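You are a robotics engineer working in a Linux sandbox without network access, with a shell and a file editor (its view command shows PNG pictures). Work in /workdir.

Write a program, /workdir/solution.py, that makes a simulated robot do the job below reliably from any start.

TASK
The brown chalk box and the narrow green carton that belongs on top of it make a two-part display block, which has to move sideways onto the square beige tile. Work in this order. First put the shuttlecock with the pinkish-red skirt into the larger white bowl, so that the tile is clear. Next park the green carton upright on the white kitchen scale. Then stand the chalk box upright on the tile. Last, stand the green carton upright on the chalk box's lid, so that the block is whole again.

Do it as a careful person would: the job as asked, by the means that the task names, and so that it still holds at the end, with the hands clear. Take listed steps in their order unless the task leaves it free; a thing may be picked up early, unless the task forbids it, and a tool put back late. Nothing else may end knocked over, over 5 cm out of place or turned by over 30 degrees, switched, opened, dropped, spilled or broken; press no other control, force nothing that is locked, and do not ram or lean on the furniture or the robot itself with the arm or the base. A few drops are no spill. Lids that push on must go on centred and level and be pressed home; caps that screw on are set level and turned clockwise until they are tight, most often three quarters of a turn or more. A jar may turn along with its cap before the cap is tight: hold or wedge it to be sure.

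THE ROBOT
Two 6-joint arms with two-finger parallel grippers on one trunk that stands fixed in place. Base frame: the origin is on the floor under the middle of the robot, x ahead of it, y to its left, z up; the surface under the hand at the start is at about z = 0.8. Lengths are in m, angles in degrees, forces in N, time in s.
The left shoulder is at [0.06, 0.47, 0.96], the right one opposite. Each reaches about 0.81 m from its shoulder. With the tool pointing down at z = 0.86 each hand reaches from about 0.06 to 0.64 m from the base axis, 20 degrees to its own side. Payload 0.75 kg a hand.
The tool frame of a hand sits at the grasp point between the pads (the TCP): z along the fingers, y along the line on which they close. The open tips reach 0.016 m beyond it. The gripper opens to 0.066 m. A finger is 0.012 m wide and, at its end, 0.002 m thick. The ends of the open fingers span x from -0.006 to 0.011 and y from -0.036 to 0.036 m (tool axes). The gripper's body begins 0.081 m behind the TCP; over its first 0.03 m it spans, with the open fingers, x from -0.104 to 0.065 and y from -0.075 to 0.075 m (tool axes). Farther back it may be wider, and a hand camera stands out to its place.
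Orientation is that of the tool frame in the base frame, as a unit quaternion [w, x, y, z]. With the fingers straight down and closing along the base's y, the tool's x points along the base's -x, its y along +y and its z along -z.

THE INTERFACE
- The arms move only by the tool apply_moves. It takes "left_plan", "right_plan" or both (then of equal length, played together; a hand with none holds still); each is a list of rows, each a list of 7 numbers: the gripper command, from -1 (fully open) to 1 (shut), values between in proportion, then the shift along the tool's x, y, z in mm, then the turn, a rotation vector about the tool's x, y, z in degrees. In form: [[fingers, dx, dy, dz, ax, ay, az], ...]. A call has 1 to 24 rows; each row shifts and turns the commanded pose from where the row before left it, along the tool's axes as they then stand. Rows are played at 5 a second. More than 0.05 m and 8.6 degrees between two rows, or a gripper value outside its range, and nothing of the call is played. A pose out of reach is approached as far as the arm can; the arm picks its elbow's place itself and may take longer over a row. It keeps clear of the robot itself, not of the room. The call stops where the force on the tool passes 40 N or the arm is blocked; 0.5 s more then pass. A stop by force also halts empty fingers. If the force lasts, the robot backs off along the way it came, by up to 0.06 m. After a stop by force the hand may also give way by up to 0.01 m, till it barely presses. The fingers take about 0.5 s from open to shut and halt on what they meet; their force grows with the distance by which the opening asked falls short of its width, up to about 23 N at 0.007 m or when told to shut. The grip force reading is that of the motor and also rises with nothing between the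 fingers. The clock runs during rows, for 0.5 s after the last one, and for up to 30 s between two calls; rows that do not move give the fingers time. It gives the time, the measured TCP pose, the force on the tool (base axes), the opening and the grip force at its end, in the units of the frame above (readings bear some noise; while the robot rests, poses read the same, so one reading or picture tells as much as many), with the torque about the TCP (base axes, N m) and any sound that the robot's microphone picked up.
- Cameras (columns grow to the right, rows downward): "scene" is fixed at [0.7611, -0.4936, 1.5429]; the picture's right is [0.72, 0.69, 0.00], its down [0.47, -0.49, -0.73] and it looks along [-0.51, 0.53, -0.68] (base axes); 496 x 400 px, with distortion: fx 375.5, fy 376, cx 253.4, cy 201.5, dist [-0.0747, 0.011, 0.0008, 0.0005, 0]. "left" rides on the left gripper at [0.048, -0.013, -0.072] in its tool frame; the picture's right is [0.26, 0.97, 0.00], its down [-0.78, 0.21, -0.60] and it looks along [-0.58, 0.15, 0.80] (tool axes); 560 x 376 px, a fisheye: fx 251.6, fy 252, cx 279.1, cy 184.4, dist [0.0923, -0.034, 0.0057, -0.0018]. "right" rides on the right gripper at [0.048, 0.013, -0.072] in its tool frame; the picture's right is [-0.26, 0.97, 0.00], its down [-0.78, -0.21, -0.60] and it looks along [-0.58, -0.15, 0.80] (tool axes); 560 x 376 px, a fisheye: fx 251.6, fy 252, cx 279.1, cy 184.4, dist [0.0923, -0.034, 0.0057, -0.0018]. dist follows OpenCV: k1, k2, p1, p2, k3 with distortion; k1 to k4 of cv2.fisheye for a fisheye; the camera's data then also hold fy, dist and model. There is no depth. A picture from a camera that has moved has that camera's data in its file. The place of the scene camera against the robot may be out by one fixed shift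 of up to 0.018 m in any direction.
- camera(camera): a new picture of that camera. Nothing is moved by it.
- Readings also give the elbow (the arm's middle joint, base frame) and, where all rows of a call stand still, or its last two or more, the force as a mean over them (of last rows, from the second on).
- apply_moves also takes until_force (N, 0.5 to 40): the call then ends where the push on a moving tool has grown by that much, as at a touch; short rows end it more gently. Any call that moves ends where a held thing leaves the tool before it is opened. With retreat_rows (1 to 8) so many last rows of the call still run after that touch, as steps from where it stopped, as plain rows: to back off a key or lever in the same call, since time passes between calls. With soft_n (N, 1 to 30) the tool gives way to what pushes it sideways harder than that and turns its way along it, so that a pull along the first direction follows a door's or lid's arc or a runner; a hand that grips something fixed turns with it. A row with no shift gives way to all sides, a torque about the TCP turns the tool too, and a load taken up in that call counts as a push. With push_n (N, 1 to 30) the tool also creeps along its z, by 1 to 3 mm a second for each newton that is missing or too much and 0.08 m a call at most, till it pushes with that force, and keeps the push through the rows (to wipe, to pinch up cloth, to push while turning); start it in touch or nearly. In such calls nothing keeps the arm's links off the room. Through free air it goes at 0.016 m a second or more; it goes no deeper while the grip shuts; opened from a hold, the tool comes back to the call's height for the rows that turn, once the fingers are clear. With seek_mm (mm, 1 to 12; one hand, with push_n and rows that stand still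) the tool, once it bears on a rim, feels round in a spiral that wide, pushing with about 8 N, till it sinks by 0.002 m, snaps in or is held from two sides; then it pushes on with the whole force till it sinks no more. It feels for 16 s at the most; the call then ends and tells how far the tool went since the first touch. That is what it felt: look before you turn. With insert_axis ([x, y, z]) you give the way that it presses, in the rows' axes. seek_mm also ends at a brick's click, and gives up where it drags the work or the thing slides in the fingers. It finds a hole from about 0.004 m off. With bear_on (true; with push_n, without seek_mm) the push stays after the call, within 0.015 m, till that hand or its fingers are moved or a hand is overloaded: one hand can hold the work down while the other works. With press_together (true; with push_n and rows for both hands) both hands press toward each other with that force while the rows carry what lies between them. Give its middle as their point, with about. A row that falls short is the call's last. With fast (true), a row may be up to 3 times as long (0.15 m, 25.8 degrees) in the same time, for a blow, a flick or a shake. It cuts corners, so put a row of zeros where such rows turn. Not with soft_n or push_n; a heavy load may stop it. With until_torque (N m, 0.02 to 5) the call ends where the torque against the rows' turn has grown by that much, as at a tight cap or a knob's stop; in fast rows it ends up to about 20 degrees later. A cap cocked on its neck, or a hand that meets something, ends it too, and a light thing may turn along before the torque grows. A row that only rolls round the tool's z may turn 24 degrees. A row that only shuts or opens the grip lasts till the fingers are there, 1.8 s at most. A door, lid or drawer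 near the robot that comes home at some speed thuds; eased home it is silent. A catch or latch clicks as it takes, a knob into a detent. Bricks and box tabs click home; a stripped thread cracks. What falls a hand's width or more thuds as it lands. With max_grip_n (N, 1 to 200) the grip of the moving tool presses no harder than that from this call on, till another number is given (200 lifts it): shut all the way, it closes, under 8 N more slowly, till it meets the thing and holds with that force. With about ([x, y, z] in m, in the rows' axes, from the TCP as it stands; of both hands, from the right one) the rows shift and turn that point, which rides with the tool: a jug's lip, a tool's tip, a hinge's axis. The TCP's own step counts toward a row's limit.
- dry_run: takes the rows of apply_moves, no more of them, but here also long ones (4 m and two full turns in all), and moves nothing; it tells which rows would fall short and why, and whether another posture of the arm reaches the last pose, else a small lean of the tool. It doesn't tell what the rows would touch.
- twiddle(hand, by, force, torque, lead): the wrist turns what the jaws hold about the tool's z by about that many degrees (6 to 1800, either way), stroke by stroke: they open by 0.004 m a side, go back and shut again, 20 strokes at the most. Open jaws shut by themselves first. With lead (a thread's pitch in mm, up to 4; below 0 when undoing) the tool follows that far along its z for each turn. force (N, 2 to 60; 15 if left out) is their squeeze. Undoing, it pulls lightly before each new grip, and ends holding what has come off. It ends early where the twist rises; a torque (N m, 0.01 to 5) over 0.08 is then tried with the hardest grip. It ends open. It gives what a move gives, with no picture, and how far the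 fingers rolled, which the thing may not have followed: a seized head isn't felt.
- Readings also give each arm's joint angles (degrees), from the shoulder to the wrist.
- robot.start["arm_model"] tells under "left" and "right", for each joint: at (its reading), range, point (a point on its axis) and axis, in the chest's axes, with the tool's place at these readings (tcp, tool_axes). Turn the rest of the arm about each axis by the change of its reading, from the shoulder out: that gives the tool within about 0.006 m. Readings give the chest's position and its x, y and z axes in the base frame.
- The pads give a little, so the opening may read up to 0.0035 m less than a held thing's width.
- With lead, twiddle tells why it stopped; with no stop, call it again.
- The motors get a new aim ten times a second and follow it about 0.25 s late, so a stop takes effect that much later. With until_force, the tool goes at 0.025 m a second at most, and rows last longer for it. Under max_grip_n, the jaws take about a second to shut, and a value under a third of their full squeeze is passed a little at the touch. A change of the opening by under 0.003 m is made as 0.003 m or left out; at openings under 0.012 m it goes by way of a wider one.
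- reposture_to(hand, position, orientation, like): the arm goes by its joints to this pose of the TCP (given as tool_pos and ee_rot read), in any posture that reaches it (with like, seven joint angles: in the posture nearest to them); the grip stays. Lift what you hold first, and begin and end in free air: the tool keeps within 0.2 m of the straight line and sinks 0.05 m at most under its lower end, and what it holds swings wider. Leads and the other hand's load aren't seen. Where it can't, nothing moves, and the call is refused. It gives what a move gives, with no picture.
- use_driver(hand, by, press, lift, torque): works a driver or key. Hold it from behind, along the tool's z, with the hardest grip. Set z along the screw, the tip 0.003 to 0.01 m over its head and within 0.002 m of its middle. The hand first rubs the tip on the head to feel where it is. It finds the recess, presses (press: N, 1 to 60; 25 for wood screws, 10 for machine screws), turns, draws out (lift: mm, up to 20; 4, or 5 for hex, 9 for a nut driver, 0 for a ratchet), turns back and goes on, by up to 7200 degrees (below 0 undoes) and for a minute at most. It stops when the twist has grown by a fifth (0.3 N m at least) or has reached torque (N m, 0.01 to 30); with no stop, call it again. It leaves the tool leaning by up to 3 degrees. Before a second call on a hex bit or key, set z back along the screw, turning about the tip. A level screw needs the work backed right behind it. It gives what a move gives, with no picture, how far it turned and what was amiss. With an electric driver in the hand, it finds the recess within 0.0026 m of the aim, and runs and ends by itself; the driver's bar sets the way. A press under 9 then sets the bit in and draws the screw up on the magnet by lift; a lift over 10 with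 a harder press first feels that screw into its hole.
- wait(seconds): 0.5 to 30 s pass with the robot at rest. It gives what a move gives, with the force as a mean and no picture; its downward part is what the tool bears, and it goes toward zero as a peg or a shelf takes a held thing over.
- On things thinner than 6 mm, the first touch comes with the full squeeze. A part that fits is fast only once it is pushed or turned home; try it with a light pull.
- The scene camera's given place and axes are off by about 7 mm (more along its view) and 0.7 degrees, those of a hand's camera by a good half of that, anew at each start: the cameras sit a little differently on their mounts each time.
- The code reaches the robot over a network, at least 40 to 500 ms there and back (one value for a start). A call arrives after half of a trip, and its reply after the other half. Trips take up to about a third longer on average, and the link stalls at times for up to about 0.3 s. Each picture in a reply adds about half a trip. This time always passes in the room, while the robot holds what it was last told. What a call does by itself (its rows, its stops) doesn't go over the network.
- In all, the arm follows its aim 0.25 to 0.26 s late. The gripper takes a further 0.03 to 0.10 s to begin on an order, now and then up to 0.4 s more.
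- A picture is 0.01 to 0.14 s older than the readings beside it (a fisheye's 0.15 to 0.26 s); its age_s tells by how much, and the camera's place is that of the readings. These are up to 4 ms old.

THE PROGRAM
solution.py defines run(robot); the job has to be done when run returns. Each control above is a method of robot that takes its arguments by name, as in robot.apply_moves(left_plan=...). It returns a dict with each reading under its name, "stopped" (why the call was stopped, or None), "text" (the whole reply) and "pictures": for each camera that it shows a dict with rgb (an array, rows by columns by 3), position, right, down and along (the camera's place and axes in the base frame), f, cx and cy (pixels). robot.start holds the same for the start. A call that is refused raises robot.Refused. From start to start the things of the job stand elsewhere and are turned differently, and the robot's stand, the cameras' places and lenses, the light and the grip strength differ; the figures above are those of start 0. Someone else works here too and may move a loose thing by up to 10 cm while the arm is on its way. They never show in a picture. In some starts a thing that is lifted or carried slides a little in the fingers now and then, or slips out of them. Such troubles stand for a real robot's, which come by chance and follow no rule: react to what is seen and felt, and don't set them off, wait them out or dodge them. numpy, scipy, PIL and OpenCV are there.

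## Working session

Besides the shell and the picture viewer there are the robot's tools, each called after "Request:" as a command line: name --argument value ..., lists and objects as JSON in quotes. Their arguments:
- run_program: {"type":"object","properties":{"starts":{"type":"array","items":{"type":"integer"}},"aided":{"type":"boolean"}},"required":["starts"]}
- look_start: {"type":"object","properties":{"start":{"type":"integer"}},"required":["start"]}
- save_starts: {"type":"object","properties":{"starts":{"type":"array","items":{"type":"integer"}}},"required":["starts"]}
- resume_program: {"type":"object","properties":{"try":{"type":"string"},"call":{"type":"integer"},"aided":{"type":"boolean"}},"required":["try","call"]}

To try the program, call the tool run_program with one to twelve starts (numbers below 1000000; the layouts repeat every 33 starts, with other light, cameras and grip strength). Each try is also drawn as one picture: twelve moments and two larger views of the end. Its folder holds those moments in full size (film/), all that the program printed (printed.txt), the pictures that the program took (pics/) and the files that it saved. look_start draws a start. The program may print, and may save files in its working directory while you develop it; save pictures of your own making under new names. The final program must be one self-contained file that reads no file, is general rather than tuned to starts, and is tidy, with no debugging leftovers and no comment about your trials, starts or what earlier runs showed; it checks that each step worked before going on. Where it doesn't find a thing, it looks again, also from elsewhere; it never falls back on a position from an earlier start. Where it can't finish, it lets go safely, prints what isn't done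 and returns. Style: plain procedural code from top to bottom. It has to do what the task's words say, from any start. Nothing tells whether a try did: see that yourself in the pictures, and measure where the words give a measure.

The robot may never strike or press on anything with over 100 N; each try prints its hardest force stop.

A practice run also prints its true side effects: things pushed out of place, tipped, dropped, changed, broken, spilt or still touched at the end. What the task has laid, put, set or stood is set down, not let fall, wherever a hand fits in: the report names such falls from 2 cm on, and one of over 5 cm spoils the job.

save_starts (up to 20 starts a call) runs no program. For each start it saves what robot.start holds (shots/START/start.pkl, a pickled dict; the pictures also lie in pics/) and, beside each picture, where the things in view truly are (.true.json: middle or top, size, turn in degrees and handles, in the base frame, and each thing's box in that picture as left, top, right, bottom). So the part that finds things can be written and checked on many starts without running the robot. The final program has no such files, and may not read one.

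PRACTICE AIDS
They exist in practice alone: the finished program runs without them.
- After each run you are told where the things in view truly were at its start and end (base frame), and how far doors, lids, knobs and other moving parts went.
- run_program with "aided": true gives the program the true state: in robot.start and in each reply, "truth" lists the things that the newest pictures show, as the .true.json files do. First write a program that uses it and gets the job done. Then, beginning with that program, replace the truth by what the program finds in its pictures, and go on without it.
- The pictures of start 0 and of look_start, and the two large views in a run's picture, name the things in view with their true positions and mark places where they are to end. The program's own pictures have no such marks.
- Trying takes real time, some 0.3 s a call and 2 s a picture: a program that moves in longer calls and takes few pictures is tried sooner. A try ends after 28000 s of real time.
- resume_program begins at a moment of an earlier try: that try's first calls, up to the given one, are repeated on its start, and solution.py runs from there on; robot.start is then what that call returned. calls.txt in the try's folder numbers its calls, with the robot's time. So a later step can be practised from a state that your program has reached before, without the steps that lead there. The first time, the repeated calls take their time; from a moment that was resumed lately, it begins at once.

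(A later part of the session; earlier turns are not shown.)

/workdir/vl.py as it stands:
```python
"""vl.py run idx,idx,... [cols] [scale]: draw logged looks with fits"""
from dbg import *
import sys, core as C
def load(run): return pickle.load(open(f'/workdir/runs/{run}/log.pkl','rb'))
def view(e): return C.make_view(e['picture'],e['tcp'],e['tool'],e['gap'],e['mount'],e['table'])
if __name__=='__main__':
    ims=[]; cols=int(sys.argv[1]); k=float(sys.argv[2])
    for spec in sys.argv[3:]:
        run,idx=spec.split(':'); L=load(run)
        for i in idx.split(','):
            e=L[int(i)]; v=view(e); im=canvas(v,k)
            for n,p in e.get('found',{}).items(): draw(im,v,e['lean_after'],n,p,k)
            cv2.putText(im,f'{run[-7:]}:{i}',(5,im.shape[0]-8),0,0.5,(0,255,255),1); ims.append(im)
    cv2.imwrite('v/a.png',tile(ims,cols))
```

Request:
run_program --starts '[0,1,2,3]' --aided true

```text
start 0: the program ran to its end; ended at 190 s after 118 calls; force stops 0; side effects: none; picture: runs/006_start0/film.png
truly, at the start (base frame, m): pink shuttlecock middle [0.311, -0.112, 0.831], turned -84.0 degrees; mixing bowl middle [0.335, -0.283, 0.834], turned 71.0 degrees; gel carton middle [0.33, 0.121, 0.986], turned -145.0 degrees; kitchen scale pan top [0.368, 0.3, 0.818], turned -90.0 degrees; chalk box middle [0.33, 0.121, 0.858], turned -145.0 degrees; swatch tile middle [0.35, -0.08, 0.806], turned -90.0 degrees; chalk box lid middle [0.33, 0.121, 0.918], turned to -0.0 degrees (shut 0.0, open 170.0); gel carton lid middle [0.33, 0.121, 1.055], turned to -0.0 degrees (shut 0.0, open 170.0); kitchen scale tare button middle [0.264, 0.245, 0.819], slid to -0.0 (shut 0.0, open 0.002); kitchen scale middle [0.35, 0.3, 0.809], turned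 -90.0 degrees
truly, at the end (base frame, m): pink shuttlecock middle [0.339, -0.277, 0.838], turned -106.0 degrees; mixing bowl middle [0.335, -0.283, 0.834], turned 71.0 degrees; gel carton middle [0.374, 0.298, 0.886], turned -164.0 degrees; kitchen scale pan top [0.368, 0.3, 0.818], turned -90.0 degrees; chalk box middle [0.344, -0.08, 0.87], turned 119.0 degrees; swatch tile middle [0.35, -0.079, 0.806], turned -90.0 degrees; chalk box lid middle [0.343, -0.08, 0.94], turned to 20.0 degrees (shut 0.0, open 170.0); chalk box tuck flap middle [0.369, -0.066, 0.944], turned to 20.1 degrees (shut 0.0, open 80.0); pink chalk middle [0.379, -0.117, 0.865], turned 119.0 degrees; lid middle [0.305, -0.62, 0.848], turned -90.0 degrees; gel carton lid middle [0.374, 0.298, 0.955], turned to -0.0 degrees (shut 0.0, open 170.0); aloe gel jar middle [0.305, -0.62, 0.825], turned -90.0 degrees
truly, parts that move: chalk box lid turns from 0 (shut) to 170 (open) degrees: -0 at the start, -0 to 20 on the way, 20 at the end; gel carton lid turns from 0 (shut) to 170 (open) degrees: -0 at the start, -0 to -0 on the way, -0 at the end; kitchen scale tare button slides from 0 (shut) to 2 (open) mm: -0 at the start, -0 to -0 on the way, -0 at the end; after sun lotion pump bottle pump slides from 0 (shut) to 13 (open) mm: -0 at the start, -0 to -0 on the way, -0 at the end; face mask box lid turns from 0 (shut) to 170 (open) degrees: -0 at the start, -0 to -0 on the way, -0 at the end; chalk box tuck flap turns from 0 (shut) to 80 (open) degrees: 20.1 at the start, 20.1 to 20.1 on the way, 20.1 at the end
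62  6 87  1 60  0]  
   TEXT left joints allow a turn about the tool's z of: [170.0, -170.0]
  mv l #102 163.9 [-8.  17.  65.3] -> [ 276.3   57.3 1113.6] rot [ 2.   0.6 -0.1] F [ 0.6 -1.1 -8.7] gap 66.0 J [62  4 79  1 71  0]  
   TEXT right joints allow a turn about the tool's z of: [170.0, -170.0]
  mv r #103 166.6 [  84.3 -175.3  -50.4] -> [ 281.3 -356.3 1117.9] rot [ 0.5  0.4 -0.2] F [ 9.   6.9 10.7] gap 66.0 J [ 28 -26 105  -1  92   3]  
   TEXT right joints allow a turn about the tool's z of: [120.0, -230.0]
  mv r #105 170.2 [-81.3 176.3  52.1] -> [ 197.  -181.6 1172.7] rot [ 0.6 -0.3 -0. ] F [ -2.  -12.3 -13.2] gap 66.0 J [ 73 -10  81 -14 101  54]  
   TEXT right joints allow a turn about the tool's z of: [130.0, -220.0]
  mv r #107 172.9 [ 63.  121.6 -52.7] -> [ 260.8  -58.1 1121.1] rot [ 0.3 -0.4 -0.3] F [ -9.8 -20.3 -15.2] gap 66.0 J [ 68  18  54  -9 101  46]  
stand box on tile: the tile is not to be seen
   TEXT left joints allow a turn about the tool's z of: [170.0, -170.0]
  mv l #109 174.6 [0. 0. 0.] -> [ 276.4   57.6 1118.1] rot [ 1.6  0.5 -0.1] F [ 4.  -8.6  0.7] gap 66.0 J [62  4 78  1 72  0]  
   TEXT left joints allow a turn about the tool's z of: [170.0, -170.0]
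  mv l #110 176.7 [-8.  17.  65.3] -> [ 268.    73.4 1181. ] rot [ 1.8  0.5 -0.3] F [-0.9 -1.2 -8.3] gap 66.0 J [62  4 66  1 84  0]  
   TEXT right joints allow a turn about the tool's z of: [120.0, -220.0]
  mv r #111 178.8 [ -60.8 -121.9   48.9] -> [ 203.7 -174.3 1164.9] rot [-0.  -0.3  0. ] F [ 5.7 13.1 10.5] gap 66.0 J [ 72  -8  81 -14 100  54]  
   TEXT right joints allow a turn about the tool's z of: [130.0, -220.0]
  mv r #113 181.7 [ 56.3 114.3 -44.9] -> [ 254.5  -66.3 1124.7] rot [ 0.2 -0.4 -0. ] F [ -7.8 -18.7 -13.8] gap 66.0 J [ 68  16  57  -9 101  46]  
   TEXT right joints allow a turn about the tool's z of: [170.0, -170.0]
  mv r #115 185.7 [  25.5 -293.7   -4.7] -> [ 284.8 -360.9 1117.3] rot [ 0.7 -0.1 -0.2] F [9.9 6.8 7.4] gap 66.0 J [ 27 -26 105  -1  91   2]  
stand box on tile: the tile is not to be seen
   TEXT left joints allow a turn about the tool's z of: [170.0, -170.0]
  mv l #117 187.6 [0. 0. 0.] -> [ 268.    74.3 1185.2] rot [ 1.3  0.2 -0.2] F [ 2.7 -5.1 -1.1] gap 66.0 J [62  3 66  1 84  0]  
   TEXT left joints allow a turn about the tool's z of: [170.0, -170.0]
  mv l #118 189.4 [-8.  17.  65.3] -> [ 257.7   96.  1261.4] rot [ 0.2 -0.5 -0.2] F [ -8.5  15.2 -19.8] gap 66.0 J [ 62   7  45   1 100   0]  
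Not done: stand box on tile, stand carton on box

start 1: the program ran to its end; ended at 130 s after 95 calls; force stops 4, the hardest at 40 N; side effects: chalk box is still touched; picture: runs/006_start1/film.png
truly, at the start (base frame, m): pink shuttlecock middle [0.311, -0.112, 0.831], turned -84.0 degrees; mixing bowl middle [0.326, -0.369, 0.834], turned -43.0 degrees; gel carton middle [0.424, 0.099, 0.986], turned -10.0 degrees; kitchen scale pan top [0.368, 0.3, 0.818], turned -90.0 degrees; chalk box middle [0.424, 0.099, 0.858], turned -10.0 degrees; swatch tile middle [0.35, -0.08, 0.806], turned -90.0 degrees; chalk box lid middle [0.424, 0.099, 0.918], turned to -0.0 degrees (shut 0.0, open 170.0); gel carton lid middle [0.424, 0.098, 1.055], turned to -0.0 degrees (shut 0.0, open 170.0); kitchen scale tare button middle [0.264, 0.245, 0.819], slid to -0.0 (shut 0.0, open 0.002); kitchen scale middle [0.35, 0.3, 0.809], turned -90.0 degrees
truly, at the end (base frame, m): pink shuttlecock middle [0.332, -0.366, 0.838], turned -97.0 degrees; mixing bowl middle [0.326, -0.369, 0.834], turned -43.0 degrees; gel carton middle [0.374, 0.292, 0.886], turned -73.0 degrees; kitchen scale pan top [0.368, 0.3, 0.818], turned -90.0 degrees; chalk box middle [0.326, -0.008, 0.894], turned -56.0 degrees; swatch tile middle [0.35, -0.08, 0.806], turned -90.0 degrees; chalk box lid middle [0.34, -0.03, 0.947], turned to -0.0 degrees (shut 0.0, open 170.0); kitchen scale tare button middle [0.264, 0.245, 0.819], slid to -0.0 (shut 0.0, open 0.002); gel carton lid middle [0.373, 0.292, 0.955], turned to -0.0 degrees (shut 0.0, open 170.0); kitchen scale middle [0.35, 0.3, 0.809], turned -90.0 degrees; blue shuttlecock middle [0.655, -0.418, 0.821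], turned 25.0 degrees; face mask sachet middle [0.72, 0.002, 0.802]; lid middle [0.305, -0.62, 0.848], turned -90.0 degrees; face mask sachet middle [0.712, -0.115, 0.804]; aloe gel jar middle [0.305, -0.62, 0.825], turned -90.0 degrees; face mask sachet middle [0.748, -0.19, 0.807]
truly, parts that move: chalk box lid turns from 0 (shut) to 170 (open) degrees: -0 at the start, -0 to -0 on the way, -0 at the end; gel carton lid turns from 0 (shut) to 170 (open) degrees: -0 at the start, -0 to -0 on the way, -0 at the end; kitchen scale tare button slides from 0 (shut) to 2 (open) mm: -0 at the start, -0 to -0 on the way, -0 at the end
0.7 69.9] -> [326.9 -33.1 958.8] rot [-0.1 -0.1 -0.1] F [-11.2  20.3  -8.4] gap 57.8 J [ 61  56  18   3 106   2]   {box [317 -28 929] -60/28}
   TEXT right joints allow a turn about the tool's z of: [260.0, -80.0] | stops so far: 2, the hardest at 40 N
  mv r #91 126.3 [-55.2  -2.5   0. ] -> [ 391.9 -285.7 1065.2] rot [ 0.5  0.7 -0.5] F [16.3  2.4  4.9] gap 65.8 J [ 12  -1  97  34  82 -87]  
OBS 32 r lean [-3.1 -1.5] tile [375.2 -72.8 802. ] -6 tilt 0.0 e 0.98 f 0.70 sh 1.00 m 1.26 err [25.2  7.2  2. ] yaw -6.2
   TEXT left joints allow a turn about the tool's z of: [170.0, -170.0] | stops so far: 3, the hardest at 40 N | stopped in row 3 (left hand): the force on the tool passed its limit at 40 N (the readings are from after the stop); the commanded pose is now the measured one
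  mv l #93 127.8 [19.  10.8  7.2] -> [332.9 -28.9 919.9] rot [0. 0. 0.] F [-17.9  32.4 -10.3] gap 57.8 J [60 54 31  4 98  0] stopped in row 3 (left hand): the force on the tool passed its limit at 40 N (the readings are from after the stop); the commanded pose is now the measured one  {box [323 -22 893] -60/26}
stand box on tile: stopped in row 3 (left hand): the force on the tool passed its limit at 40 N (the readings are from after the stop); the commanded pose is now the measured one
   TEXT left hand out of reach, approached as far as the arm can: row 4 (row 4: the arm is stretched; short by 0.013 m and 0.0 degrees) | left joints allow a turn about the tool's z of: [170.0, -170.0] | stops so far: 3, the hardest at 40 N
  mv l #94 129.2 [ 2.8  0.  69.9] -> [332.3 -27.5 952.9] rot [-0.  -0.  -0.3] F [-6.2 11.1 -5.3] gap 57.8 J [ 60  58  15   4 109   1]   {box [322 -22 927] -59/27}
   TEXT left joints allow a turn about the tool's z of: [170.0, -170.0] | stops so far: 4, the hardest at 40 N | stopped in row 3 (left hand): the force on the tool passed its limit at 40 N (the readings are from after the stop); the commanded pose is now the measured one
  mv l #95 130.3 [ 96.  135.7   0.9] -> [337.  -15.6 917. ] rot [0. 0. 0.] F [-17.4  30.5 -10.4] gap 57.8 J [ 60  55  29   2 101   4] stopped in row 3 (left hand): the force on the tool passed its limit at 40 N (the readings are from after the stop); the commanded pose is now the measured one  {box [326  -8 894] -56/27}
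put back: stopped in row 3 (left hand): the force on the tool passed its limit at 40 N (the readings are from after the stop); the commanded pose is now the measured one
Not done: stand box on tile, stand carton on box

start 2: the program ran to its end; ended at 180 s after 123 calls; force stops 0; side effects: none; picture: runs/006_start2/film.png
truly, at the start (base frame, m): pink shuttlecock middle [0.311, -0.012, 0.831], turned -84.0 degrees; mixing bowl middle [0.379, -0.172, 0.834], turned 154.0 degrees; gel carton middle [0.473, 0.232, 0.986], turned -20.0 degrees; kitchen scale pan top [0.368, 0.4, 0.818], turned -90.0 degrees; chalk box middle [0.473, 0.232, 0.858], turned -20.0 degrees; swatch tile middle [0.35, 0.02, 0.806], turned -90.0 degrees; chalk box lid middle [0.473, 0.232, 0.918], turned to -0.0 degrees (shut 0.0, open 170.0); gel carton lid middle [0.473, 0.232, 1.055], turned to -0.0 degrees (shut 0.0, open 170.0); lid middle [0.305, -0.52, 0.848], turned -90.0 degrees; aloe gel jar middle [0.305, -0.52, 0.825], turned -90.0 degrees; water mist bottle trigger middle [0.48, -0.719, 0.98], turned to -0.0 degrees (shut 0.0, open 20.0); kitchen scale tare button middle [0.264, 0.345, 0.819], slid to -0.0 (shut 0.0, open 0.002); kitchen scale middle [0.35, 0.4, 0.809], turned -90.0 degrees; makeup brush middle [0.32, -0.68, 0.816], turned -70.0 degrees; water mist bottle middle [0.48, -0.75, 0.912], turned -90.0 degrees
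truly, at the end (base frame, m): pink shuttlecock middle [0.383, -0.168, 0.838], turned -110.0 degrees; mixing bowl middle [0.379, -0.172, 0.834], turned 154.0 degrees; gel carton middle [0.377, 0.397, 0.886], turned -56.0 degrees; kitchen scale pan top [0.368, 0.4, 0.818], turned -90.0 degrees; chalk box middle [0.351, 0.024, 0.87], turned -56.0 degrees; swatch tile middle [0.35, 0.02, 0.806], turned -90.0 degrees; chalk box lid middle [0.35, 0.023, 0.93], turned to -0.0 degrees (shut 0.0, open 170.0); lid middle [0.305, -0.52, 0.848], turned -90.0 degrees; gel carton lid middle [0.376, 0.396, 0.955], turned to -0.0 degrees (shut 0.0, open 170.0); aloe gel jar middle [0.305, -0.52, 0.825], turned -90.0 degrees; kitchen scale tare button middle [0.264, 0.345, 0.819], slid to -0.0 (shut 0.0, open 0.002); kitchen scale middle [0.35, 0.4, 0.809], turned -90.0 degrees; water mist bottle trigger middle [0.48, -0.719, 0.98], turned to -0.0 degrees (shut 0.0, open 20.0)
truly, parts that move: chalk box lid turns from 0 (shut) to 170 (open) degrees: -0 at the start, -0 to -0 on the way, -0 at the end; gel carton lid turns from 0 (shut) to 170 (open) degrees: -0 at the start, -0 to -0 on the way, -0 at the end; water mist bottle trigger turns from 0 (shut) to 20 (open) degrees: -0 at the start, -0 to -0 on the way, -0 at the end; kitchen scale tare button slides from 0 (shut) to 2 (open) mm: -0 at the start, -0 to -0 on the way, -0 at the end
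 158.3 [0. 0. 0.] -> [348.2  22.1 904.1] rot [-1.2 -1.1  0.1] F [ 0.5 -1.5  0.6] gap 66.0 J [58 24 90 -4 42  4]  
   TEXT left joints allow a turn about the tool's z of: [180.0, -170.0]
  mv l #110 160.5 [-19.4  25.5  78.7] -> [327.   50.3 954.7] rot [1.3 0.4 0.2] F [  9.2 -13.3  -1.6] gap 66.0 J [59 16 91 -3 52  4]  
   TEXT left joints allow a turn about the tool's z of: [180.0, -170.0]
  mv l #111 162.1 [-44.6  66.4  30. ] -> [283.5 115.2 991. ] rot [1.  0.2 0.1] F [  9.2 -13.    0.2] gap 66.0 J [ 59   0 106  -3  53   4]  
OBS 40 r lean [-1.7  0.6] box [353.3  22.4 812.1] 122 tilt 0.0 e 0.85 f 0.67 sh 1.00 m 1.12 err [ 2.3 -1.6  0.1] yaw -1.6 || tile MISSING
stand box on tile: the box does not stand on the tile
   TEXT left joints allow a turn about the tool's z of: [180.0, -170.0]
  mv l #113 163.6 [0. 0. 0.] -> [283.3 115.5 990.8] rot [1.  0.2 0. ] F [  8.4 -12.5  -0.5] gap 66.0 J [ 59   0 106  -3  53   4]  
   TEXT left joints allow a turn about the tool's z of: [180.0, -170.0]
  mv l #114 165.3 [-9.1 12.  67. ] -> [ 272.1  129.8 1052.1] rot [1.6 0.5 0.3] F [-0.1  0.7 -9.3] gap 66.0 J [ 60  -5 100  -3  65   4]  
   TEXT right joints allow a turn about the tool's z of: [250.0, -90.0]
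  mv r #115 166.1 [ 0.   0.  12.4] -> [ 439.8 -181.8 1080. ] rot [-0.9  0.1  0. ] F [-19.2  -9.2  -9.7] gap 65.8 J [ 25  22  60  30  96 -82]  
   TEXT right joints allow a turn about the tool's z of: [120.0, -230.0]
  mv r #116 170.3 [-239.8    1.8   90. ] -> [ 200.9 -178.8 1171.1] rot [-0.7 -0.5  0. ] F [ -2.5 -11.7 -13.7] gap 65.8 J [ 72 -10  82 -13  99  54]  
   TEXT right joints allow a turn about the tool's z of: [130.0, -220.0]
  mv r #118 172.8 [ 59.1 118.8 -51.1] -> [ 258.4  -58.9 1119.2] rot [-1.  -0.6 -0.2] F [ -9.3 -19.9 -14.2] gap 65.8 J [68 16 58 -8 98 46]  
   TEXT right joints allow a turn about the tool's z of: [170.0, -170.0]
  mv r #120 176.8 [  21.6 -301.1    0.8] -> [ 284.6 -357.8 1121.4] rot [-0.5  0.2 -0. ] F [10.6  5.7  8.6] gap 65.8 J [ 26 -26 104   1  91   1]  
stand box on tile: the tile is not to be seen
   TEXT left joints allow a turn about the tool's z of: [180.0, -170.0]
  mv l #122 178.1 [0. 0. 0.] -> [ 272.1  128.9 1057.1] rot [1.2 0.2 0.3] F [ 2.1 -4.  -2.6] gap 66.0 J [60 -5 99 -3 65  4]  
   TEXT left joints allow a turn about the tool's z of: [170.0, -170.0]
  mv l #123 179.9 [-9.1 12.  67. ] -> [ 264.7  139.1 1119.7] rot [1.6 0.5 0.4] F [ 1.5  1.1 -9.3] gap 66.0 J [60 -7 89 -3 78  4]  
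Not done: stand box on tile, stand carton on box

start 3: the program ran to its end; ended at 146 s after 101 calls; force stops 2, the hardest at 40 N; side effects: chalk box is still touched; picture: runs/006_start3/film.png
truly, at the start (base frame, m): pink shuttlecock middle [0.311, -0.062, 0.831], turned -84.0 degrees; mixing bowl middle [0.363, -0.219, 0.834], turned -7.0 degrees; gel carton middle [0.327, 0.165, 0.986], turned -12.0 degrees; kitchen scale pan top [0.368, 0.35, 0.818], turned -90.0 degrees; chalk box middle [0.327, 0.165, 0.858], turned -12.0 degrees; swatch tile middle [0.35, -0.03, 0.806], turned -90.0 degrees; chalk box lid middle [0.327, 0.165, 0.918], turned to -0.0 degrees (shut 0.0, open 170.0); gel carton lid middle [0.327, 0.165, 1.055], turned to -0.0 degrees (shut 0.0, open 170.0); kitchen scale tare button middle [0.264, 0.295, 0.819], slid to -0.0 (shut 0.0, open 0.002); kitchen scale middle [0.35, 0.35, 0.809], turned -90.0 degrees
truly, at the end (base frame, m): pink shuttlecock middle [0.367, -0.246, 0.838], turned -88.0 degrees; mixing bowl middle [0.365, -0.249, 0.834], turned 14.0 degrees; gel carton middle [0.376, 0.345, 0.886], turned -68.0 degrees; kitchen scale pan top [0.368, 0.35, 0.818], turned -90.0 degrees; chalk box middle [0.319, -0.077, 0.938], turned -55.0 degrees; swatch tile middle [0.35, -0.03, 0.806], turned -90.0 degrees; chalk box lid middle [0.319, -0.069, 0.997], turned to -0.0 degrees (shut 0.0, open 170.0); lid middle [0.305, -0.57, 0.848], turned -90.0 degrees; aloe gel jar middle [0.305, -0.57, 0.825], turned -90.0 degrees; kitchen scale tare button middle [0.264, 0.295, 0.819], slid to -0.0 (shut 0.0, open 0.002); face mask sachet middle [0.712, -0.065, 0.804]; gel carton lid middle [0.375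, 0.345, 0.955], turned to -0.0 degrees (shut 0.0, open 170.0)
truly, parts that move: chalk box lid turns from 0 (shut) to 170 (open) degrees: -0 at the start, -0 to -0 on the way, -0 at the end; gel carton lid turns from 0 (shut) to 170 (open) degrees: -0 at the start, -0 to -0 on the way, -0 at the end; kitchen scale tare button slides from 0 (shut) to 2 (open) mm: -0 at the start, -0 to -0 on the way, -0 at the end; water mist bottle trigger turns from 0 (shut) to 20 (open) degrees: -0 at the start, -0 to -0 on the way, -0 at the end
 1, the hardest at 40 N
  mv l #93 135.0 [-2.4 17.  66.1] -> [ 342.2  -75.7 1029.3] rot [ 5.4 -0.5  0.1] F [11.4  2.3 -8. ] gap 58.1 J [61 53 13  6 95  4]  
JUMP chalk box [0.339, -0.074, 0.991] -57.0 -> [0.318, -0.085, 0.987] -57.0 tilt 8
   TEXT right joints allow a turn about the tool's z of: [120.0, -230.0] | stops so far: 1, the hardest at 40 N
  mv r #94 136.9 [ -54.6 -118.4   39.6] -> [ 207.8 -170.9 1154.6] rot [ 0.6 -0.   0. ] F [ 5.1 12.8  7.4] gap 65.5 J [ 70 -12  87 -11  91  55]   {box [318 -85 987] -57/8}
JUMP chalk box [0.318, -0.085, 0.987] -57.0 -> [0.334, -0.077, 0.987] -57.0 tilt 7
   TEXT right joints allow a turn about the tool's z of: [20.0, 0.0] | stops so far: 1, the hardest at 40 N
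  mv r #96 139.5 [ 52.2 110.9 -34.6] -> [ 254.7  -69.1 1131.5] rot [ 1.  -0.1 -1.1] F [-12.3 -24.5  -9.7] gap 65.9 J [67 11 64 -6 93 48]   {box [334 -77 987] -57/7}
JUMP chalk box [0.334, -0.077, 0.987] -57.0 -> [0.316, -0.086, 0.987] -58.0 tilt 8
   TEXT right joints allow a turn about the tool's z of: [170.0, -170.0] | stops so far: 1, the hardest at 40 N
  mv r #98 143.3 [  25.3 -290.9  -11.5] -> [ 285.9 -352.6 1107.3] rot [ 1.4  0.2 -0.1] F [10.3  6.3  6.4] gap 65.5 J [ 23 -28 108   6  86  -1]   {box [316 -86 987] -58/8}
stand box on tile: the tile is not to be seen
   TEXT left hand out of reach, approached as far as the arm can: row 1 (row 1: the arm is stretched; short by 0.003 m and 0.0 degrees) | left joints allow a turn about the tool's z of: [180.0, -160.0] | stops so far: 1, the hardest at 40 N
  mv l #100 144.7 [-2.4 17.  66.1] -> [ 319.3  -83.  1031.1] rot [ 5.4  1.3 -0.4] F [-0.6 -1.  -9.6] gap 58.1 J [63 52 14  7 95  6]   {box [315 -83 998] -58/7}
   TEXT left joints allow a turn about the tool's z of: [180.0, -160.0] | stops so far: 2, the hardest at 40 N | stopped in row 3 (left hand): the force on the tool passed its limit at 40 N (the readings are from after the stop); the commanded pose is now the measured one
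  mv l #101 145.7 [  5.  250.3   0.6] -> [322.  -76.  973.8] rot [0. 0. 0.] F [-10.1  18.6  -9.9] gap 58.1 J [62 50 28  6 89  8] stopped in row 3 (left hand): the force on the tool passed its limit at 40 N (the readings are from after the stop); the commanded pose is now the measured one  {box [319 -76 936] -54/7}
put back: stopped in row 3 (left hand): the force on the tool passed its limit at 40 N (the readings are from after the stop); the commanded pose is now the measured one
Not done: stand box on tile, stand carton on box
```

```bash
cd /workdir && grep -v "TEXT.*joints allow[^|]*$" runs/006_start0/printed.txt | sed -n '/OBS 1[0-9] /,$p' | cut -c1-260 | head -90
```

```text
OBS 10 r lean [ 1.6 -0.4] bowl [ 336.6 -285.7  797.7] 96 tilt 0.0 e 0.96 f 0.82 sh 0.18 m 0.66 err [ 1.6 -2.7 -2.3] yaw 0.4
  mv r #26 42.3 [  4.   -0.2 -49.3] -> [ 365.2 -269.7  876.2] rot [ 0.8 -0.5  0.1] F [2.  2.5 7.1] gap 30.8 J [ 35   6 120  -5  44  19]   {shuttl [ 341 -274  879] -87/86}
  mv r #27 43.6 [ -4.6  -5.2 -36.7] -> [ 361.7 -273.   839.7] rot [ 0.9 -0.7  0. ] F [3.6 3.1 7.1] gap 30.8 J [ 35  10 124  -6  37  20]   {shuttl [ 338 -277  842] -86/86}
  mv r #28 45.9 [0. 0. 0.] -> [ 361.6 -272.9  839.5] rot [ 1.2 -0.6 -0.1] F [ 1.1  0.9 -0.3] gap 45.8 J [ 35  10 124  -5  36  20]   {shuttl [ 339 -277  838] -106/82}
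  mv r #29 47.8 [-11.4  -2.   71.1] -> [ 343.9 -282.2  894.4] rot [-0.2  1.2 -0.3] F [ -1.3  -2.3 -11.1] gap 45.8 J [ 36   1 122  -4  49  19]  
  mv r #30 49.5 [-26.2 -10.   73.3] -> [ 319.5 -292.4  970.1] rot [-0.2  0.8 -0.2] F [ 0.8  0.  -9.9] gap 66.0 J [ 37 -10 119  -4  64  20]  
OBS 11 r lean [ 1.9 -0.2] bowl [ 336.3 -285.5  798.8] -3 tilt 0.0 e 0.97 f 0.60 sh 0.95 m 1.21 err [ 1.3 -2.5 -1.2] yaw 0.3
SURVEY 13 l lean [-0.5 -4.2] scale [365.3 315.9 800.8] 3 tilt 0.0 e 1.00 f 0.61 sh 1.00 m 1.24 err [15.3 15.9  0.8] yaw 3.5
SURVEY 14 l lean [ 0.1 -2.1] box [338.9 139.1 792.7] 38 tilt 0.0 e 0.70 f 0.29 sh 1.00 m 0.82 err [ 8.9 18.1 -7.3] yaw 3.1
  mv l #33 55.5 [ 98.1 -18.9 -75.7] -> [ 274.7  222.6 1130. ] rot [-0.5 -0.5  0.2] F [-1.1 -0.1  6.9] gap 66.0 J [ 47 -19  99   3  79  -4]  
OBS 15 l lean [ 0.4 -3.1] carton [334.7 129.5 913.9] 38 tilt 0.0 e 0.87 f 0.60 sh 1.00 m 1.11 err [ 4.7  8.5 -4.1] yaw 3.4
  mv l #35 57.7 [ 35.1 -61.7 -29.1] -> [ 310.3  164.  1096.2] rot [ 0.3 -0.2 -0.2] F [-7.6 10.5 -6.9] gap 66.0 J [49 -6 93  3 73 -2]  
OBS 16 l lean [ 0.4 -3.1] carton [332.3 128.1 915. ] 39 tilt 0.0 e 0.98 f 0.86 sh 1.00 m 1.32 err [ 2.3  7.1 -3. ] yaw 3.6
  mv l #37 59.5 [ 12.6 -24.2 -11.2] -> [ 322.9  138.2 1084.9] rot [ 0.2 -0.   0.3] F [-8.3 11.3 -6.5] gap 66.0 J [50 -1 89  3 72 -1]  
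OBS 17 l lean [ 0.3 -3. ] carton [331.2 127.3 915.4] 39 tilt 0.0 e 0.95 f 0.83 sh 1.00 m 1.28 err [ 1.2  6.3 -2.6] yaw 3.6
  mv l #39 62.2 [  8.3 -10.9 -28.5] -> [ 334.2  126.4 1062.1] rot [-0.2 -0.6  0.3] F [ 0.3 -0.8  6.2] gap 66.0 J [50  2 90  3 67 -1]  
  mv l #40 63.9 [ -3.    0.9 -49.7] -> [ 333.4  126.8 1013.3] rot [-0.2 -0.6  0.5] F [ 1.4 -0.5  6.8] gap 66.0 J [50  3 98  3 58 -1]  
   TEXT left joints allow a turn about the tool's z of: [170.0, -170.0] | heard: thud
  mv l #41 66.2 [0. 0. 0.] -> [ 332.9  125.8 1012.3] rot [-0.4 -0.8  0.2] F [0.5 0.4 6.1] gap 44.2 J [50  3 99  3 58 -2]  
  mv l #42 67.6 [ 0.  0. 52.] -> [ 332.7  125.9 1049.3] rot [0.9 0.4 0.1] F [-1.5  4.7 -9.5] gap 44.2 J [50  3 91  3 67 -1]   {carton [ 330  122 1024] -144/2}
  mv l #43 68.7 [ 0.  0. 15.] -> [ 331.7  125.4 1063.4] rot [1.1 0.6 0.1] F [ -1.7   2.7 -10.3] gap 44.2 J [51  3 88  3 70 -1]   {carton [ 329  122 1038] -144/2}
  mv l #44 72.4 [ 25.4 264.8   0.9] -> [ 354.5  390.6 1070.6] rot [-0.3  0.6  0.4] F [ 5.4 -1.4 -2.9] gap 44.2 J [  2 -15 106  21  84 -69]   {carton [ 353  394 1042] -162/2}
  mv l #45 74.3 [  2.6  -0.4 -85. ] -> [357.8 391.3 994.2] rot [-0.4 -0.5  0.1] F [0.8 0.5 6.7] gap 44.4 J [  1 -12 119  23  69 -76]   {carton [357 395 960] -163/1}
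OBS 18 l lean [ 0.2 -3.3] scale [355.8 291.8 800.4] 3 tilt 0.0 e 0.87 f 0.48 sh 0.37 m 1.06 err [ 5.8 -8.2  0.4] yaw 2.9
  mv l #47 77.2 [  16.7 -100.7  -38.9] -> [371.2 290.1 950.5] rot [-0.4  0.   0.2] F [-11.6   6.2  -1.9] gap 44.2 J [ 20  -3 118  22  55 -61]   {carton [371 291 917] -164/0}
OBS 19 l lean [ 0.9 -3.3] scale [349.6 300.2 797.8] 3 tilt 0.0 e 0.98 f 0.73 sh 0.27 m 0.98 err [-0.4  0.2 -2.2] yaw 3.3
  mv l #49 80.0 [ -3.    8.5 -28.9] -> [374.5 295.7 927.5] rot [-0.6 -0.5 -0.1] F [ 1.6 -0.3  6.6] gap 44.2 J [ 19  -1 121  24  51 -65]   {carton [374 296 894] -164/0}
  mv l #50 80.9 [-0. -0. -4.] -> [373.8 296.7 923.2] rot [-0.5 -0.6 -0. ] F [ 1.2 -1.6  6.8] gap 44.2 J [ 19  -1 121  24  50 -66]   {carton [373 297 889] -164/1}
  mv l #51 81.8 [-0. -0. -4.] -> [373.4 297.7 920.1] rot [-0.6 -0.5 -0.1] F [ 1.  -0.3  9.5] gap 44.2 J [ 18   0 122  25  50 -66]   {carton [373 298 886] -164/1}
  mv l #52 82.6 [-0. -0. -4.] -> [374.6 297.1 919.9] rot [-0.9 -0.9  0.2] F [ 0.6  1.3 13.5] gap 44.4 J [ 18   0 122  25  49 -66]  
  mv l #53 83.5 [0. 0. 3.] -> [374.7 296.9 919.8] rot [-1.  -1.   0.4] F [-3.7  2.8  8.8] gap 44.2 J [ 18   0 122  25  49 -66]  
  mv l #54 85.0 [0. 0. 0.] -> [374.3 297.5 916.8] rot [-0.6 -0.6  0.4] F [-2.2  0.8  2. ] gap 66.0 J [ 18   0 122  25  49 -66]  
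  mv l #55 87.5 [-7.3 35.5 93.2] -> [362.7 333.5 997.5] rot [-0.2  1.3 -0.1] F [ 1.2 -1.5 -8.5] gap 66.0 J [ 12  -9 115  21  68 -64]  
  mv l #56 89.0 [-25.4  52.5  18.3] -> [ 342.7  386.2 1021.3] rot [-0.3  0.7  0.2] F [13.3 -1.2  1.4] gap 66.0 J [  2 -16 117  22  75 -72]  
OBS 20 l lean [-0.4 -1.9] carton [377.8 300.  816.6] 19 tilt 0.0 e 0.99 f 0.79 sh 1.00 m 1.30 err [ 3.8  2.  -1.4] yaw 2.6 || scale [349.4 289.3 800.7] -177 tilt 0.0 e 0.95 f 0.71 sh 0.72 m 1.23 err [ -0.6 -10.7   0.7] yaw 3.3
  mv r #58 91.4 [ 0.   0.  41.9] -> [ 318.9 -291.6 1012. ] rot [-0.4  1.  -0.3] F [-0.5  0.2 -9.2] gap 66.0 J [ 37 -12 113  -4  72  19]  
  mv r #59 95.3 [ 67.  -31.1  58. ] -> [ 384.9 -322.2 1078.1] rot [ 0.6 -0.1 -0.1] F [-14.4   0.   -8.9] gap 66.0 J [  9  -1  93  29  91 -94]  
OBS 21 r lean [ 1.2 -1.1] tile [348.7 -77.2 796.4] 0 tilt 0.0 e 0.94 f 0.63 sh 1.00 m 1.19 err [-1.3  1.8 -3.6] yaw 0.2
  mv l #61 100.6 [ -74.6 -302.7  -15.6] -> [ 268.4   87.6 1010. ] rot [-0.1 -0.3 -0.2] F [-4.3 17.7 -5.8] gap 66.0 J [ 72  21  74 -25  95 110]  
OBS 22 l lean [ 0.2 -0.5] box [330.5 133.6 797.6] 39 tilt 0.0 e 0.97 f 0.96 sh 0.93 m 1.36 err [ 0.5 12.6 -2.4] yaw 4.5
  mv l #63 103.0 [ 62.1  46.  -24.4] -> [325.9 126.1 976.5] rot [1.2 0.7 0.1] F [  8.1 -18.7   1.6] gap 66.0 J [ 64  20  83 -26  86 107]  
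OBS 23 l lean [ 0.5 -0.9] box [332.2 129.7 798.7] 40 tilt 0.0 e 1.00 f 0.96 sh 0.60 m 1.38 err [ 2.2  8.7 -1.3] yaw 4.5
  mv l #65 104.9 [  6.3   3.6 -12.8] -> [333.4 130.3 970.1] rot [0.9 0.2 0.3] F [  5.6 -12.3   2.8] gap 66.0 J [ 63  20  84 -27  84 107]  
OBS 24 l lean [ 0.5 -0.9] box [332.6 128.7 798.8] 40 tilt 0.0 e 1.00 f 0.95 sh 0.63 m 1.38 err [ 2.6  7.7 -1.2] yaw 4.6
  mv l #67 106.8 [ -0.8  -1.6 -25.3] -> [333.5 129.8 952.3] rot [-0.3 -0.2 -0.1] F [ 0.4 -4.   5.7] gap 66.0 J [ 63  20  87 -27  80 109]  
OBS 25 l lean [ 0.7 -1.2] box [333.9 129.7 798. ] 40 tilt 0.0 e 0.99 f 0.97 sh 0.73 m 1.37 err [ 3.9  8.7 -2. ] yaw 4.7
  mv l #69 109.2 [  0.4  -0.1 -32.3] -> [333.5 129.1 921.3] rot [-0.4 -0.3  0.2] F [ 0.4 -2.7  6. ] gap 66.0 J [ 63  22  90 -27  75 112]  
  mv l #70 110.7 [  0.4   0.6 -30.3] -> [334.  129.4 890.1] rot [-0.4 -0.3  0. ] F [-0.4 -2.9  6.5] gap 66.0 J [ 63  25  93 -28  71 114]  
   TEXT left joints allow a turn about the tool's z of: [290.0, -60.0] | heard: thud
  mv l #71 112.4 [0. 0. 0.] -> [333.8 129.9 889.2] rot [-0.3 -0.2  0. ] F [-2.5  0.8  6.1] gap 58.0 J [ 63  25  93 -28  71 114]  
  mv l #72 113.9 [ 0.  0. 52.] -> [332.7 134.6 914. ] rot [2.4 1.5 0.1] F [  0.2  -0.6 -15.3] gap 58.0 J [ 63  24  89 -27  77 110]   {box [329 128 883] -145/3}
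  mv l #73 114.9 [ 0.   0.  27.2] -> [333.6 132.7 941.8] rot [2.6 1.5 0.2] F [  1.1  -0.1 -14.8] gap 58.0 J [ 63  22  86 -26  82 108]   {box [330 126 911] -144/3}
  mv l #74 119.3 [  15.1 -209.9   17.8] -> [347.7 -77.8 972.2] rot [1.4 0.2 0.2] F [-14.   25.7 -11.2] gap 58.0 J [62 37 55  1 61  0]   {box [345 -84 944] 115/3}
OBS 26 r lean [ 1.2 -1. ] box [351.6 -76.7 882. ] 111 tilt 4.3 e 0.72 f 0.92 sh 1.00 m 1.09 err [ 6.6  7.3 -1. ] yaw -4.4 || tile [348.2 -77.5 796.8] 90 tilt 0.0 e 0.98 f 0.80 sh 0.73 m 1.30 err [-1.8  1.5 -3.2] yaw 0.2
  mv l #76 123.0 [ -3.4  -0.9 -64.1] -> [346.1 -77.9 914. ] rot [0.9 0.2 0.1] F [ 2.  -3.2  2.9] gap 58.0 J [62 39 64  1 50  0]   {box [343 -85 885] 115/3}
  mv l #77 123.9 [-0. -0. -4.] -> [346.2 -77.8 910.1] rot [0.9 0.2 0.1] F [ 1.1 -1.1  0.6] gap 58.0 J [62 39 64  1 50  0]   {box [343 -85 882] 115/3}
  mv l #78 124.8 [-0. -0. -4.] -> [346.2 -77.9 907.5] rot [1.  0.2 0.3] F [ 1.1 -2.7  2.3] gap 58.0 J [62 39 64  1 49  0]   {box [343 -85 879] 115/3}
  mv l #79 125.7 [-0. -0. -4.] -> [346.5 -78.3 903.3] rot [0.9 0.1 0.3] F [ 2.  -2.9  1.8] gap 58.0 J [62 39 65  1 49  0]   {box [343 -85 875] 115/3}
  mv l #80 126.7 [-0. -0. -4.] -> [346.7 -78.8 901.5] rot [0.7 0.1 0.2] F [ 1.7 -3.5  2.4] gap 58.0 J [62 40 65  1 48  0]  
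  mv l #81 127.6 [-0. -0. -4.] -> [347.2 -79.6 900.5] rot [ 0.3 -0.1  0.1] F [ 1.9 -4.2  3.9] gap 58.0 J [62 40 65  1 47  0]  
  mv l #82 128.5 [-0. -0. -4.] -> [348.2 -80.1 899.3] rot [-0.1 -0.3  0.2] F [ 2.7 -5.   8.1] gap 58.0 J [62 40 66  1 47  0]  
  mv l #83 129.4 [-0. -0. -4.] -> [349.3 -80.2 898.4] rot [-0.4 -0.5  0.5] F [ 5.6 -8.6  9.9] gap 58.2 J [62 40 66  1 46  0]  
  mv l #84 130.3 [0. 0. 3.] -> [349.6 -80.2 898.2] rot [-0.4 -0.6  0.6] F [ 3.2 -2.7  6.1] gap 58.0 J [62 40 66  1 46  0]  
  mv l #85 131.8 [0. 0. 0.] -> [347.8 -80.2 896.6] rot [-0.3 -0.4  0.3] F [ 2.4 -3.9  4.6] gap 66.0 J [62 40 66  1 46  0]  
  mv l #86 134.0 [-17.   36.2  75. ] -> [330.3 -44.4 945.5] rot [1.7 0.6 0.1] F [ 12.  -18.3  -2.3] gap 66.0 J [62 30 73  1 51  0]   {box [344 -80 871] 119/0}
  mv l #87 135.7 [-37.3  70.8  30. ] -> [293.9  26.4 985. ] rot [1.6 0.3 0.1] F [ 10.2 -16.2   1.4] gap 66.0 J [62 12 92  1 49 -1]  
OBS 27 r lean [ 1.4 -0.4] box [339.7 -76.7 809. ] 120 tilt 0.0 e 0.70 f 0.56 sh 1.00 m 0.92 err [-4.3  3.3 -3. ] yaw 0.8 || tile MISSING
stand box on tile: the box does not stand on the tile
  mv l #89 137.6 [0. 0. 0.] -> [293.6  26.6 985. ] rot [1.4 0.3 0.2] F [  7.2 -13.1   0.4] gap 66.0 J [62 12 92  1 49 -1]  
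  mv l #90 139.5 [-8.  17.  65.3] -> [ 283.9   43.2 1046.4] rot [ 1.7  0.5 -0. ] F [ 0.4 -1.2 -8.3] gap 66.0 J [62  7 88  1 59  0]  
  mv r #91 143.3 [-124.9  262.2   41.9] -> [ 263.2  -60.7 1121.8] rot [ 0.4 -0.3 -0.1] F [ -8.6 -21.4 -14.9] gap 66.0 J [ 67  18  54  -8 102  45]  
SURVEY 29 r lean [1.2 0.4] tile [479.2  26.6 801.2] 31 tilt 0.0 e 0.57 f 0.84 sh 1.00 m 0.91 err [129.2 105.6   1.2] yaw 31.3
  mv r #93 148.1 [ 244.3 -146.5  -51.8] -> [ 505.3 -207.  1071. ] rot [ 0.4  0.2 -0.4] F [-27.3  -8.6 -13. ] gap 66.0 J [ 20  33  44  30 101 -83]  
OBS 30 r lean [1.2 0.4] tile MISSING
  mv r #95 152.8 [-245.3  147.    49. ] -> [ 261.3  -60.2 1119.1] rot [ 0.5 -0.6  0. ] F [ -7.8 -21.4 -15.8] gap 66.0 J [ 68  17  56  -9 100  46]  
  mv r #97 157.0 [  18.7 -299.8    0.9] -> [ 283.7 -358.1 1117.2] rot [ 0.5  0.2 -0.2] F [9.8 5.6 7. ] gap 66.0 J [ 28 -26 105  -1  91   2]  
  mv r #99 160.4 [-83.7 178.1  52.8] -> [ 195.7 -184.7 1170.4] rot [ 0.6 -0.3  0.1] F [ -1.2 -12.8 -13.3] gap 66.0 J [ 73 -11  82 -14 101  54]  
stand box on tile: the tile is not to be seen
  mv l #101 162.0 [0. 0. 0.] -> [ 283.9   43.4 1054.8] rot [1.1 0.2 0. ] F [ 2.4 -0.6 -3.7] gap 66.0 J [62  6 87  1 60  0]  
  mv l #102 163.9 [-8.  17.  65.3] -> [ 276.3   57.3 1113.6] rot [ 2.   0.6 -0.1] F [ 0.6 -1.1 -8.7] gap 66.0 J [62  4 79  1 71  0]  
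  mv r #103 166.6 [  84.3 -175.3  -50.4] -> [ 281.3 -356.3 1117.9] rot [ 0.5  0.4 -0.2] F [ 9.   6.9 10.7] gap 66.0 J [ 28 -26 105  -1  92   3]  
  mv r #105 170.2 [-81.3 176.3  52.1] -> [ 197.  -181.6 1172.7] rot [ 0.6 -0.3 -0. ] F [ -2.  -12.3 -13.2] gap 66.0 J [ 73 -10  81 -14 101  54]  
  mv r #107 172.9 [ 63.  121.6 -52.7] -> [ 260.8  -58.1 1121.1] rot [ 0.3 -0.4 -0.3] F [ -9.8 -20.3 -15.2] gap 66.0 J [ 68  18  54  -9 101  46]  
stand box on tile: the tile is not to be seen
  mv l #109 174.6 [0. 0. 0.] -> [ 276.4   57.6 1118.1] rot [ 1.6  0.5 -0.1] F [ 4.  -8.6  0.7] gap 66.0 J [62  4 78  1 72  0]  
  mv l #110 176.7 [-8.  17.  65.3] -> [ 268.    73.4 1181. ] rot [ 1.8  0.5 -0.3] F [-0.9 -1.2 -8.3] gap 66.0 J [62  4 66  1 84  0]  
  mv r #111 178.8 [ -60.8 -121.9   48.9] -> [ 203.7 -174.3 1164.9] rot [-0.  -0.3  0. ] F [ 5.7 13.1 10.5] gap 66.0 J [ 72  -8  81 -14 100  54]  
  mv r #113 181.7 [ 56.3 114.3 -44.9] -> [ 254.5  -66.3 1124.7] rot [ 0.2 -0.4 -0. ] F [ -7.8 -18.7 -13.8] gap 66.0 J [ 68  16  57  -9 101  46]  
  mv r #115 185.7 [  25.5 -293.7   -4.7] -> [ 284.8 -360.9 1117.3] rot [ 0.7 -0.1 -0.2] F [9.9 6.8 7.4] gap 66.0 J [ 27 -26 105  -1  91   2]  
stand box on tile: the tile is not to be seen
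```

View /workdir/runs/006_start0/film.png

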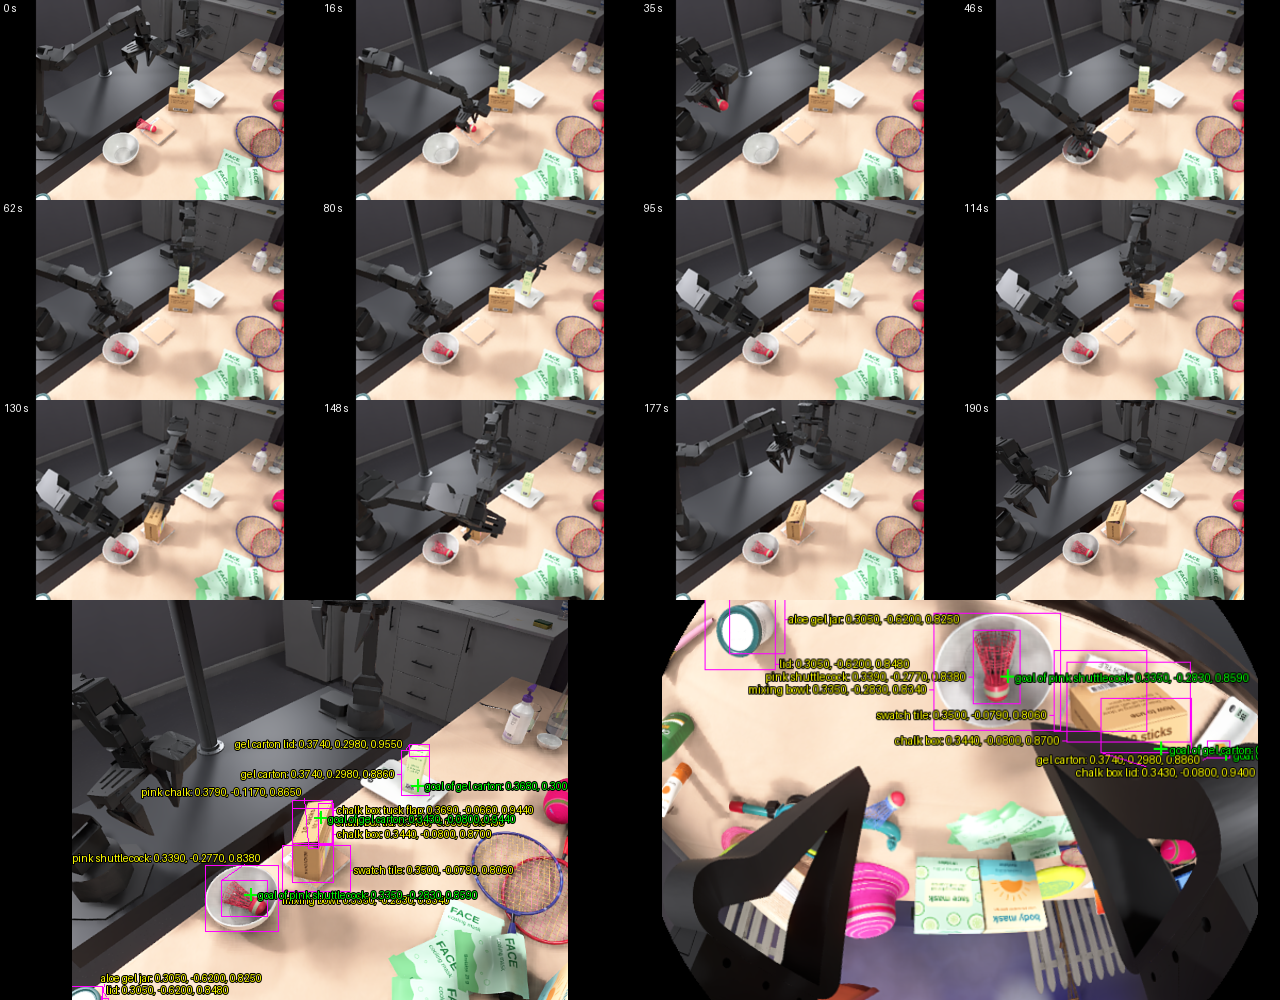

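```bash
cd /workdir && python3 - <<'E'
import pickle
L=pickle.load(open('runs/006_start0/log.pkl','rb'))
for i in range(21,30):
    T=L[i]['T']; print(i,L[i]['n'],T.get('chalk box lid'))
E
python3 vl.py 3 0.8 006_start0:25,26,27 006_start2:39,40 006_start1:31
```

```text
21 60 None
22 62 None
23 64 None
24 66 None
25 68 None
26 75 None
27 88 None
28 92 None
29 92 None
```

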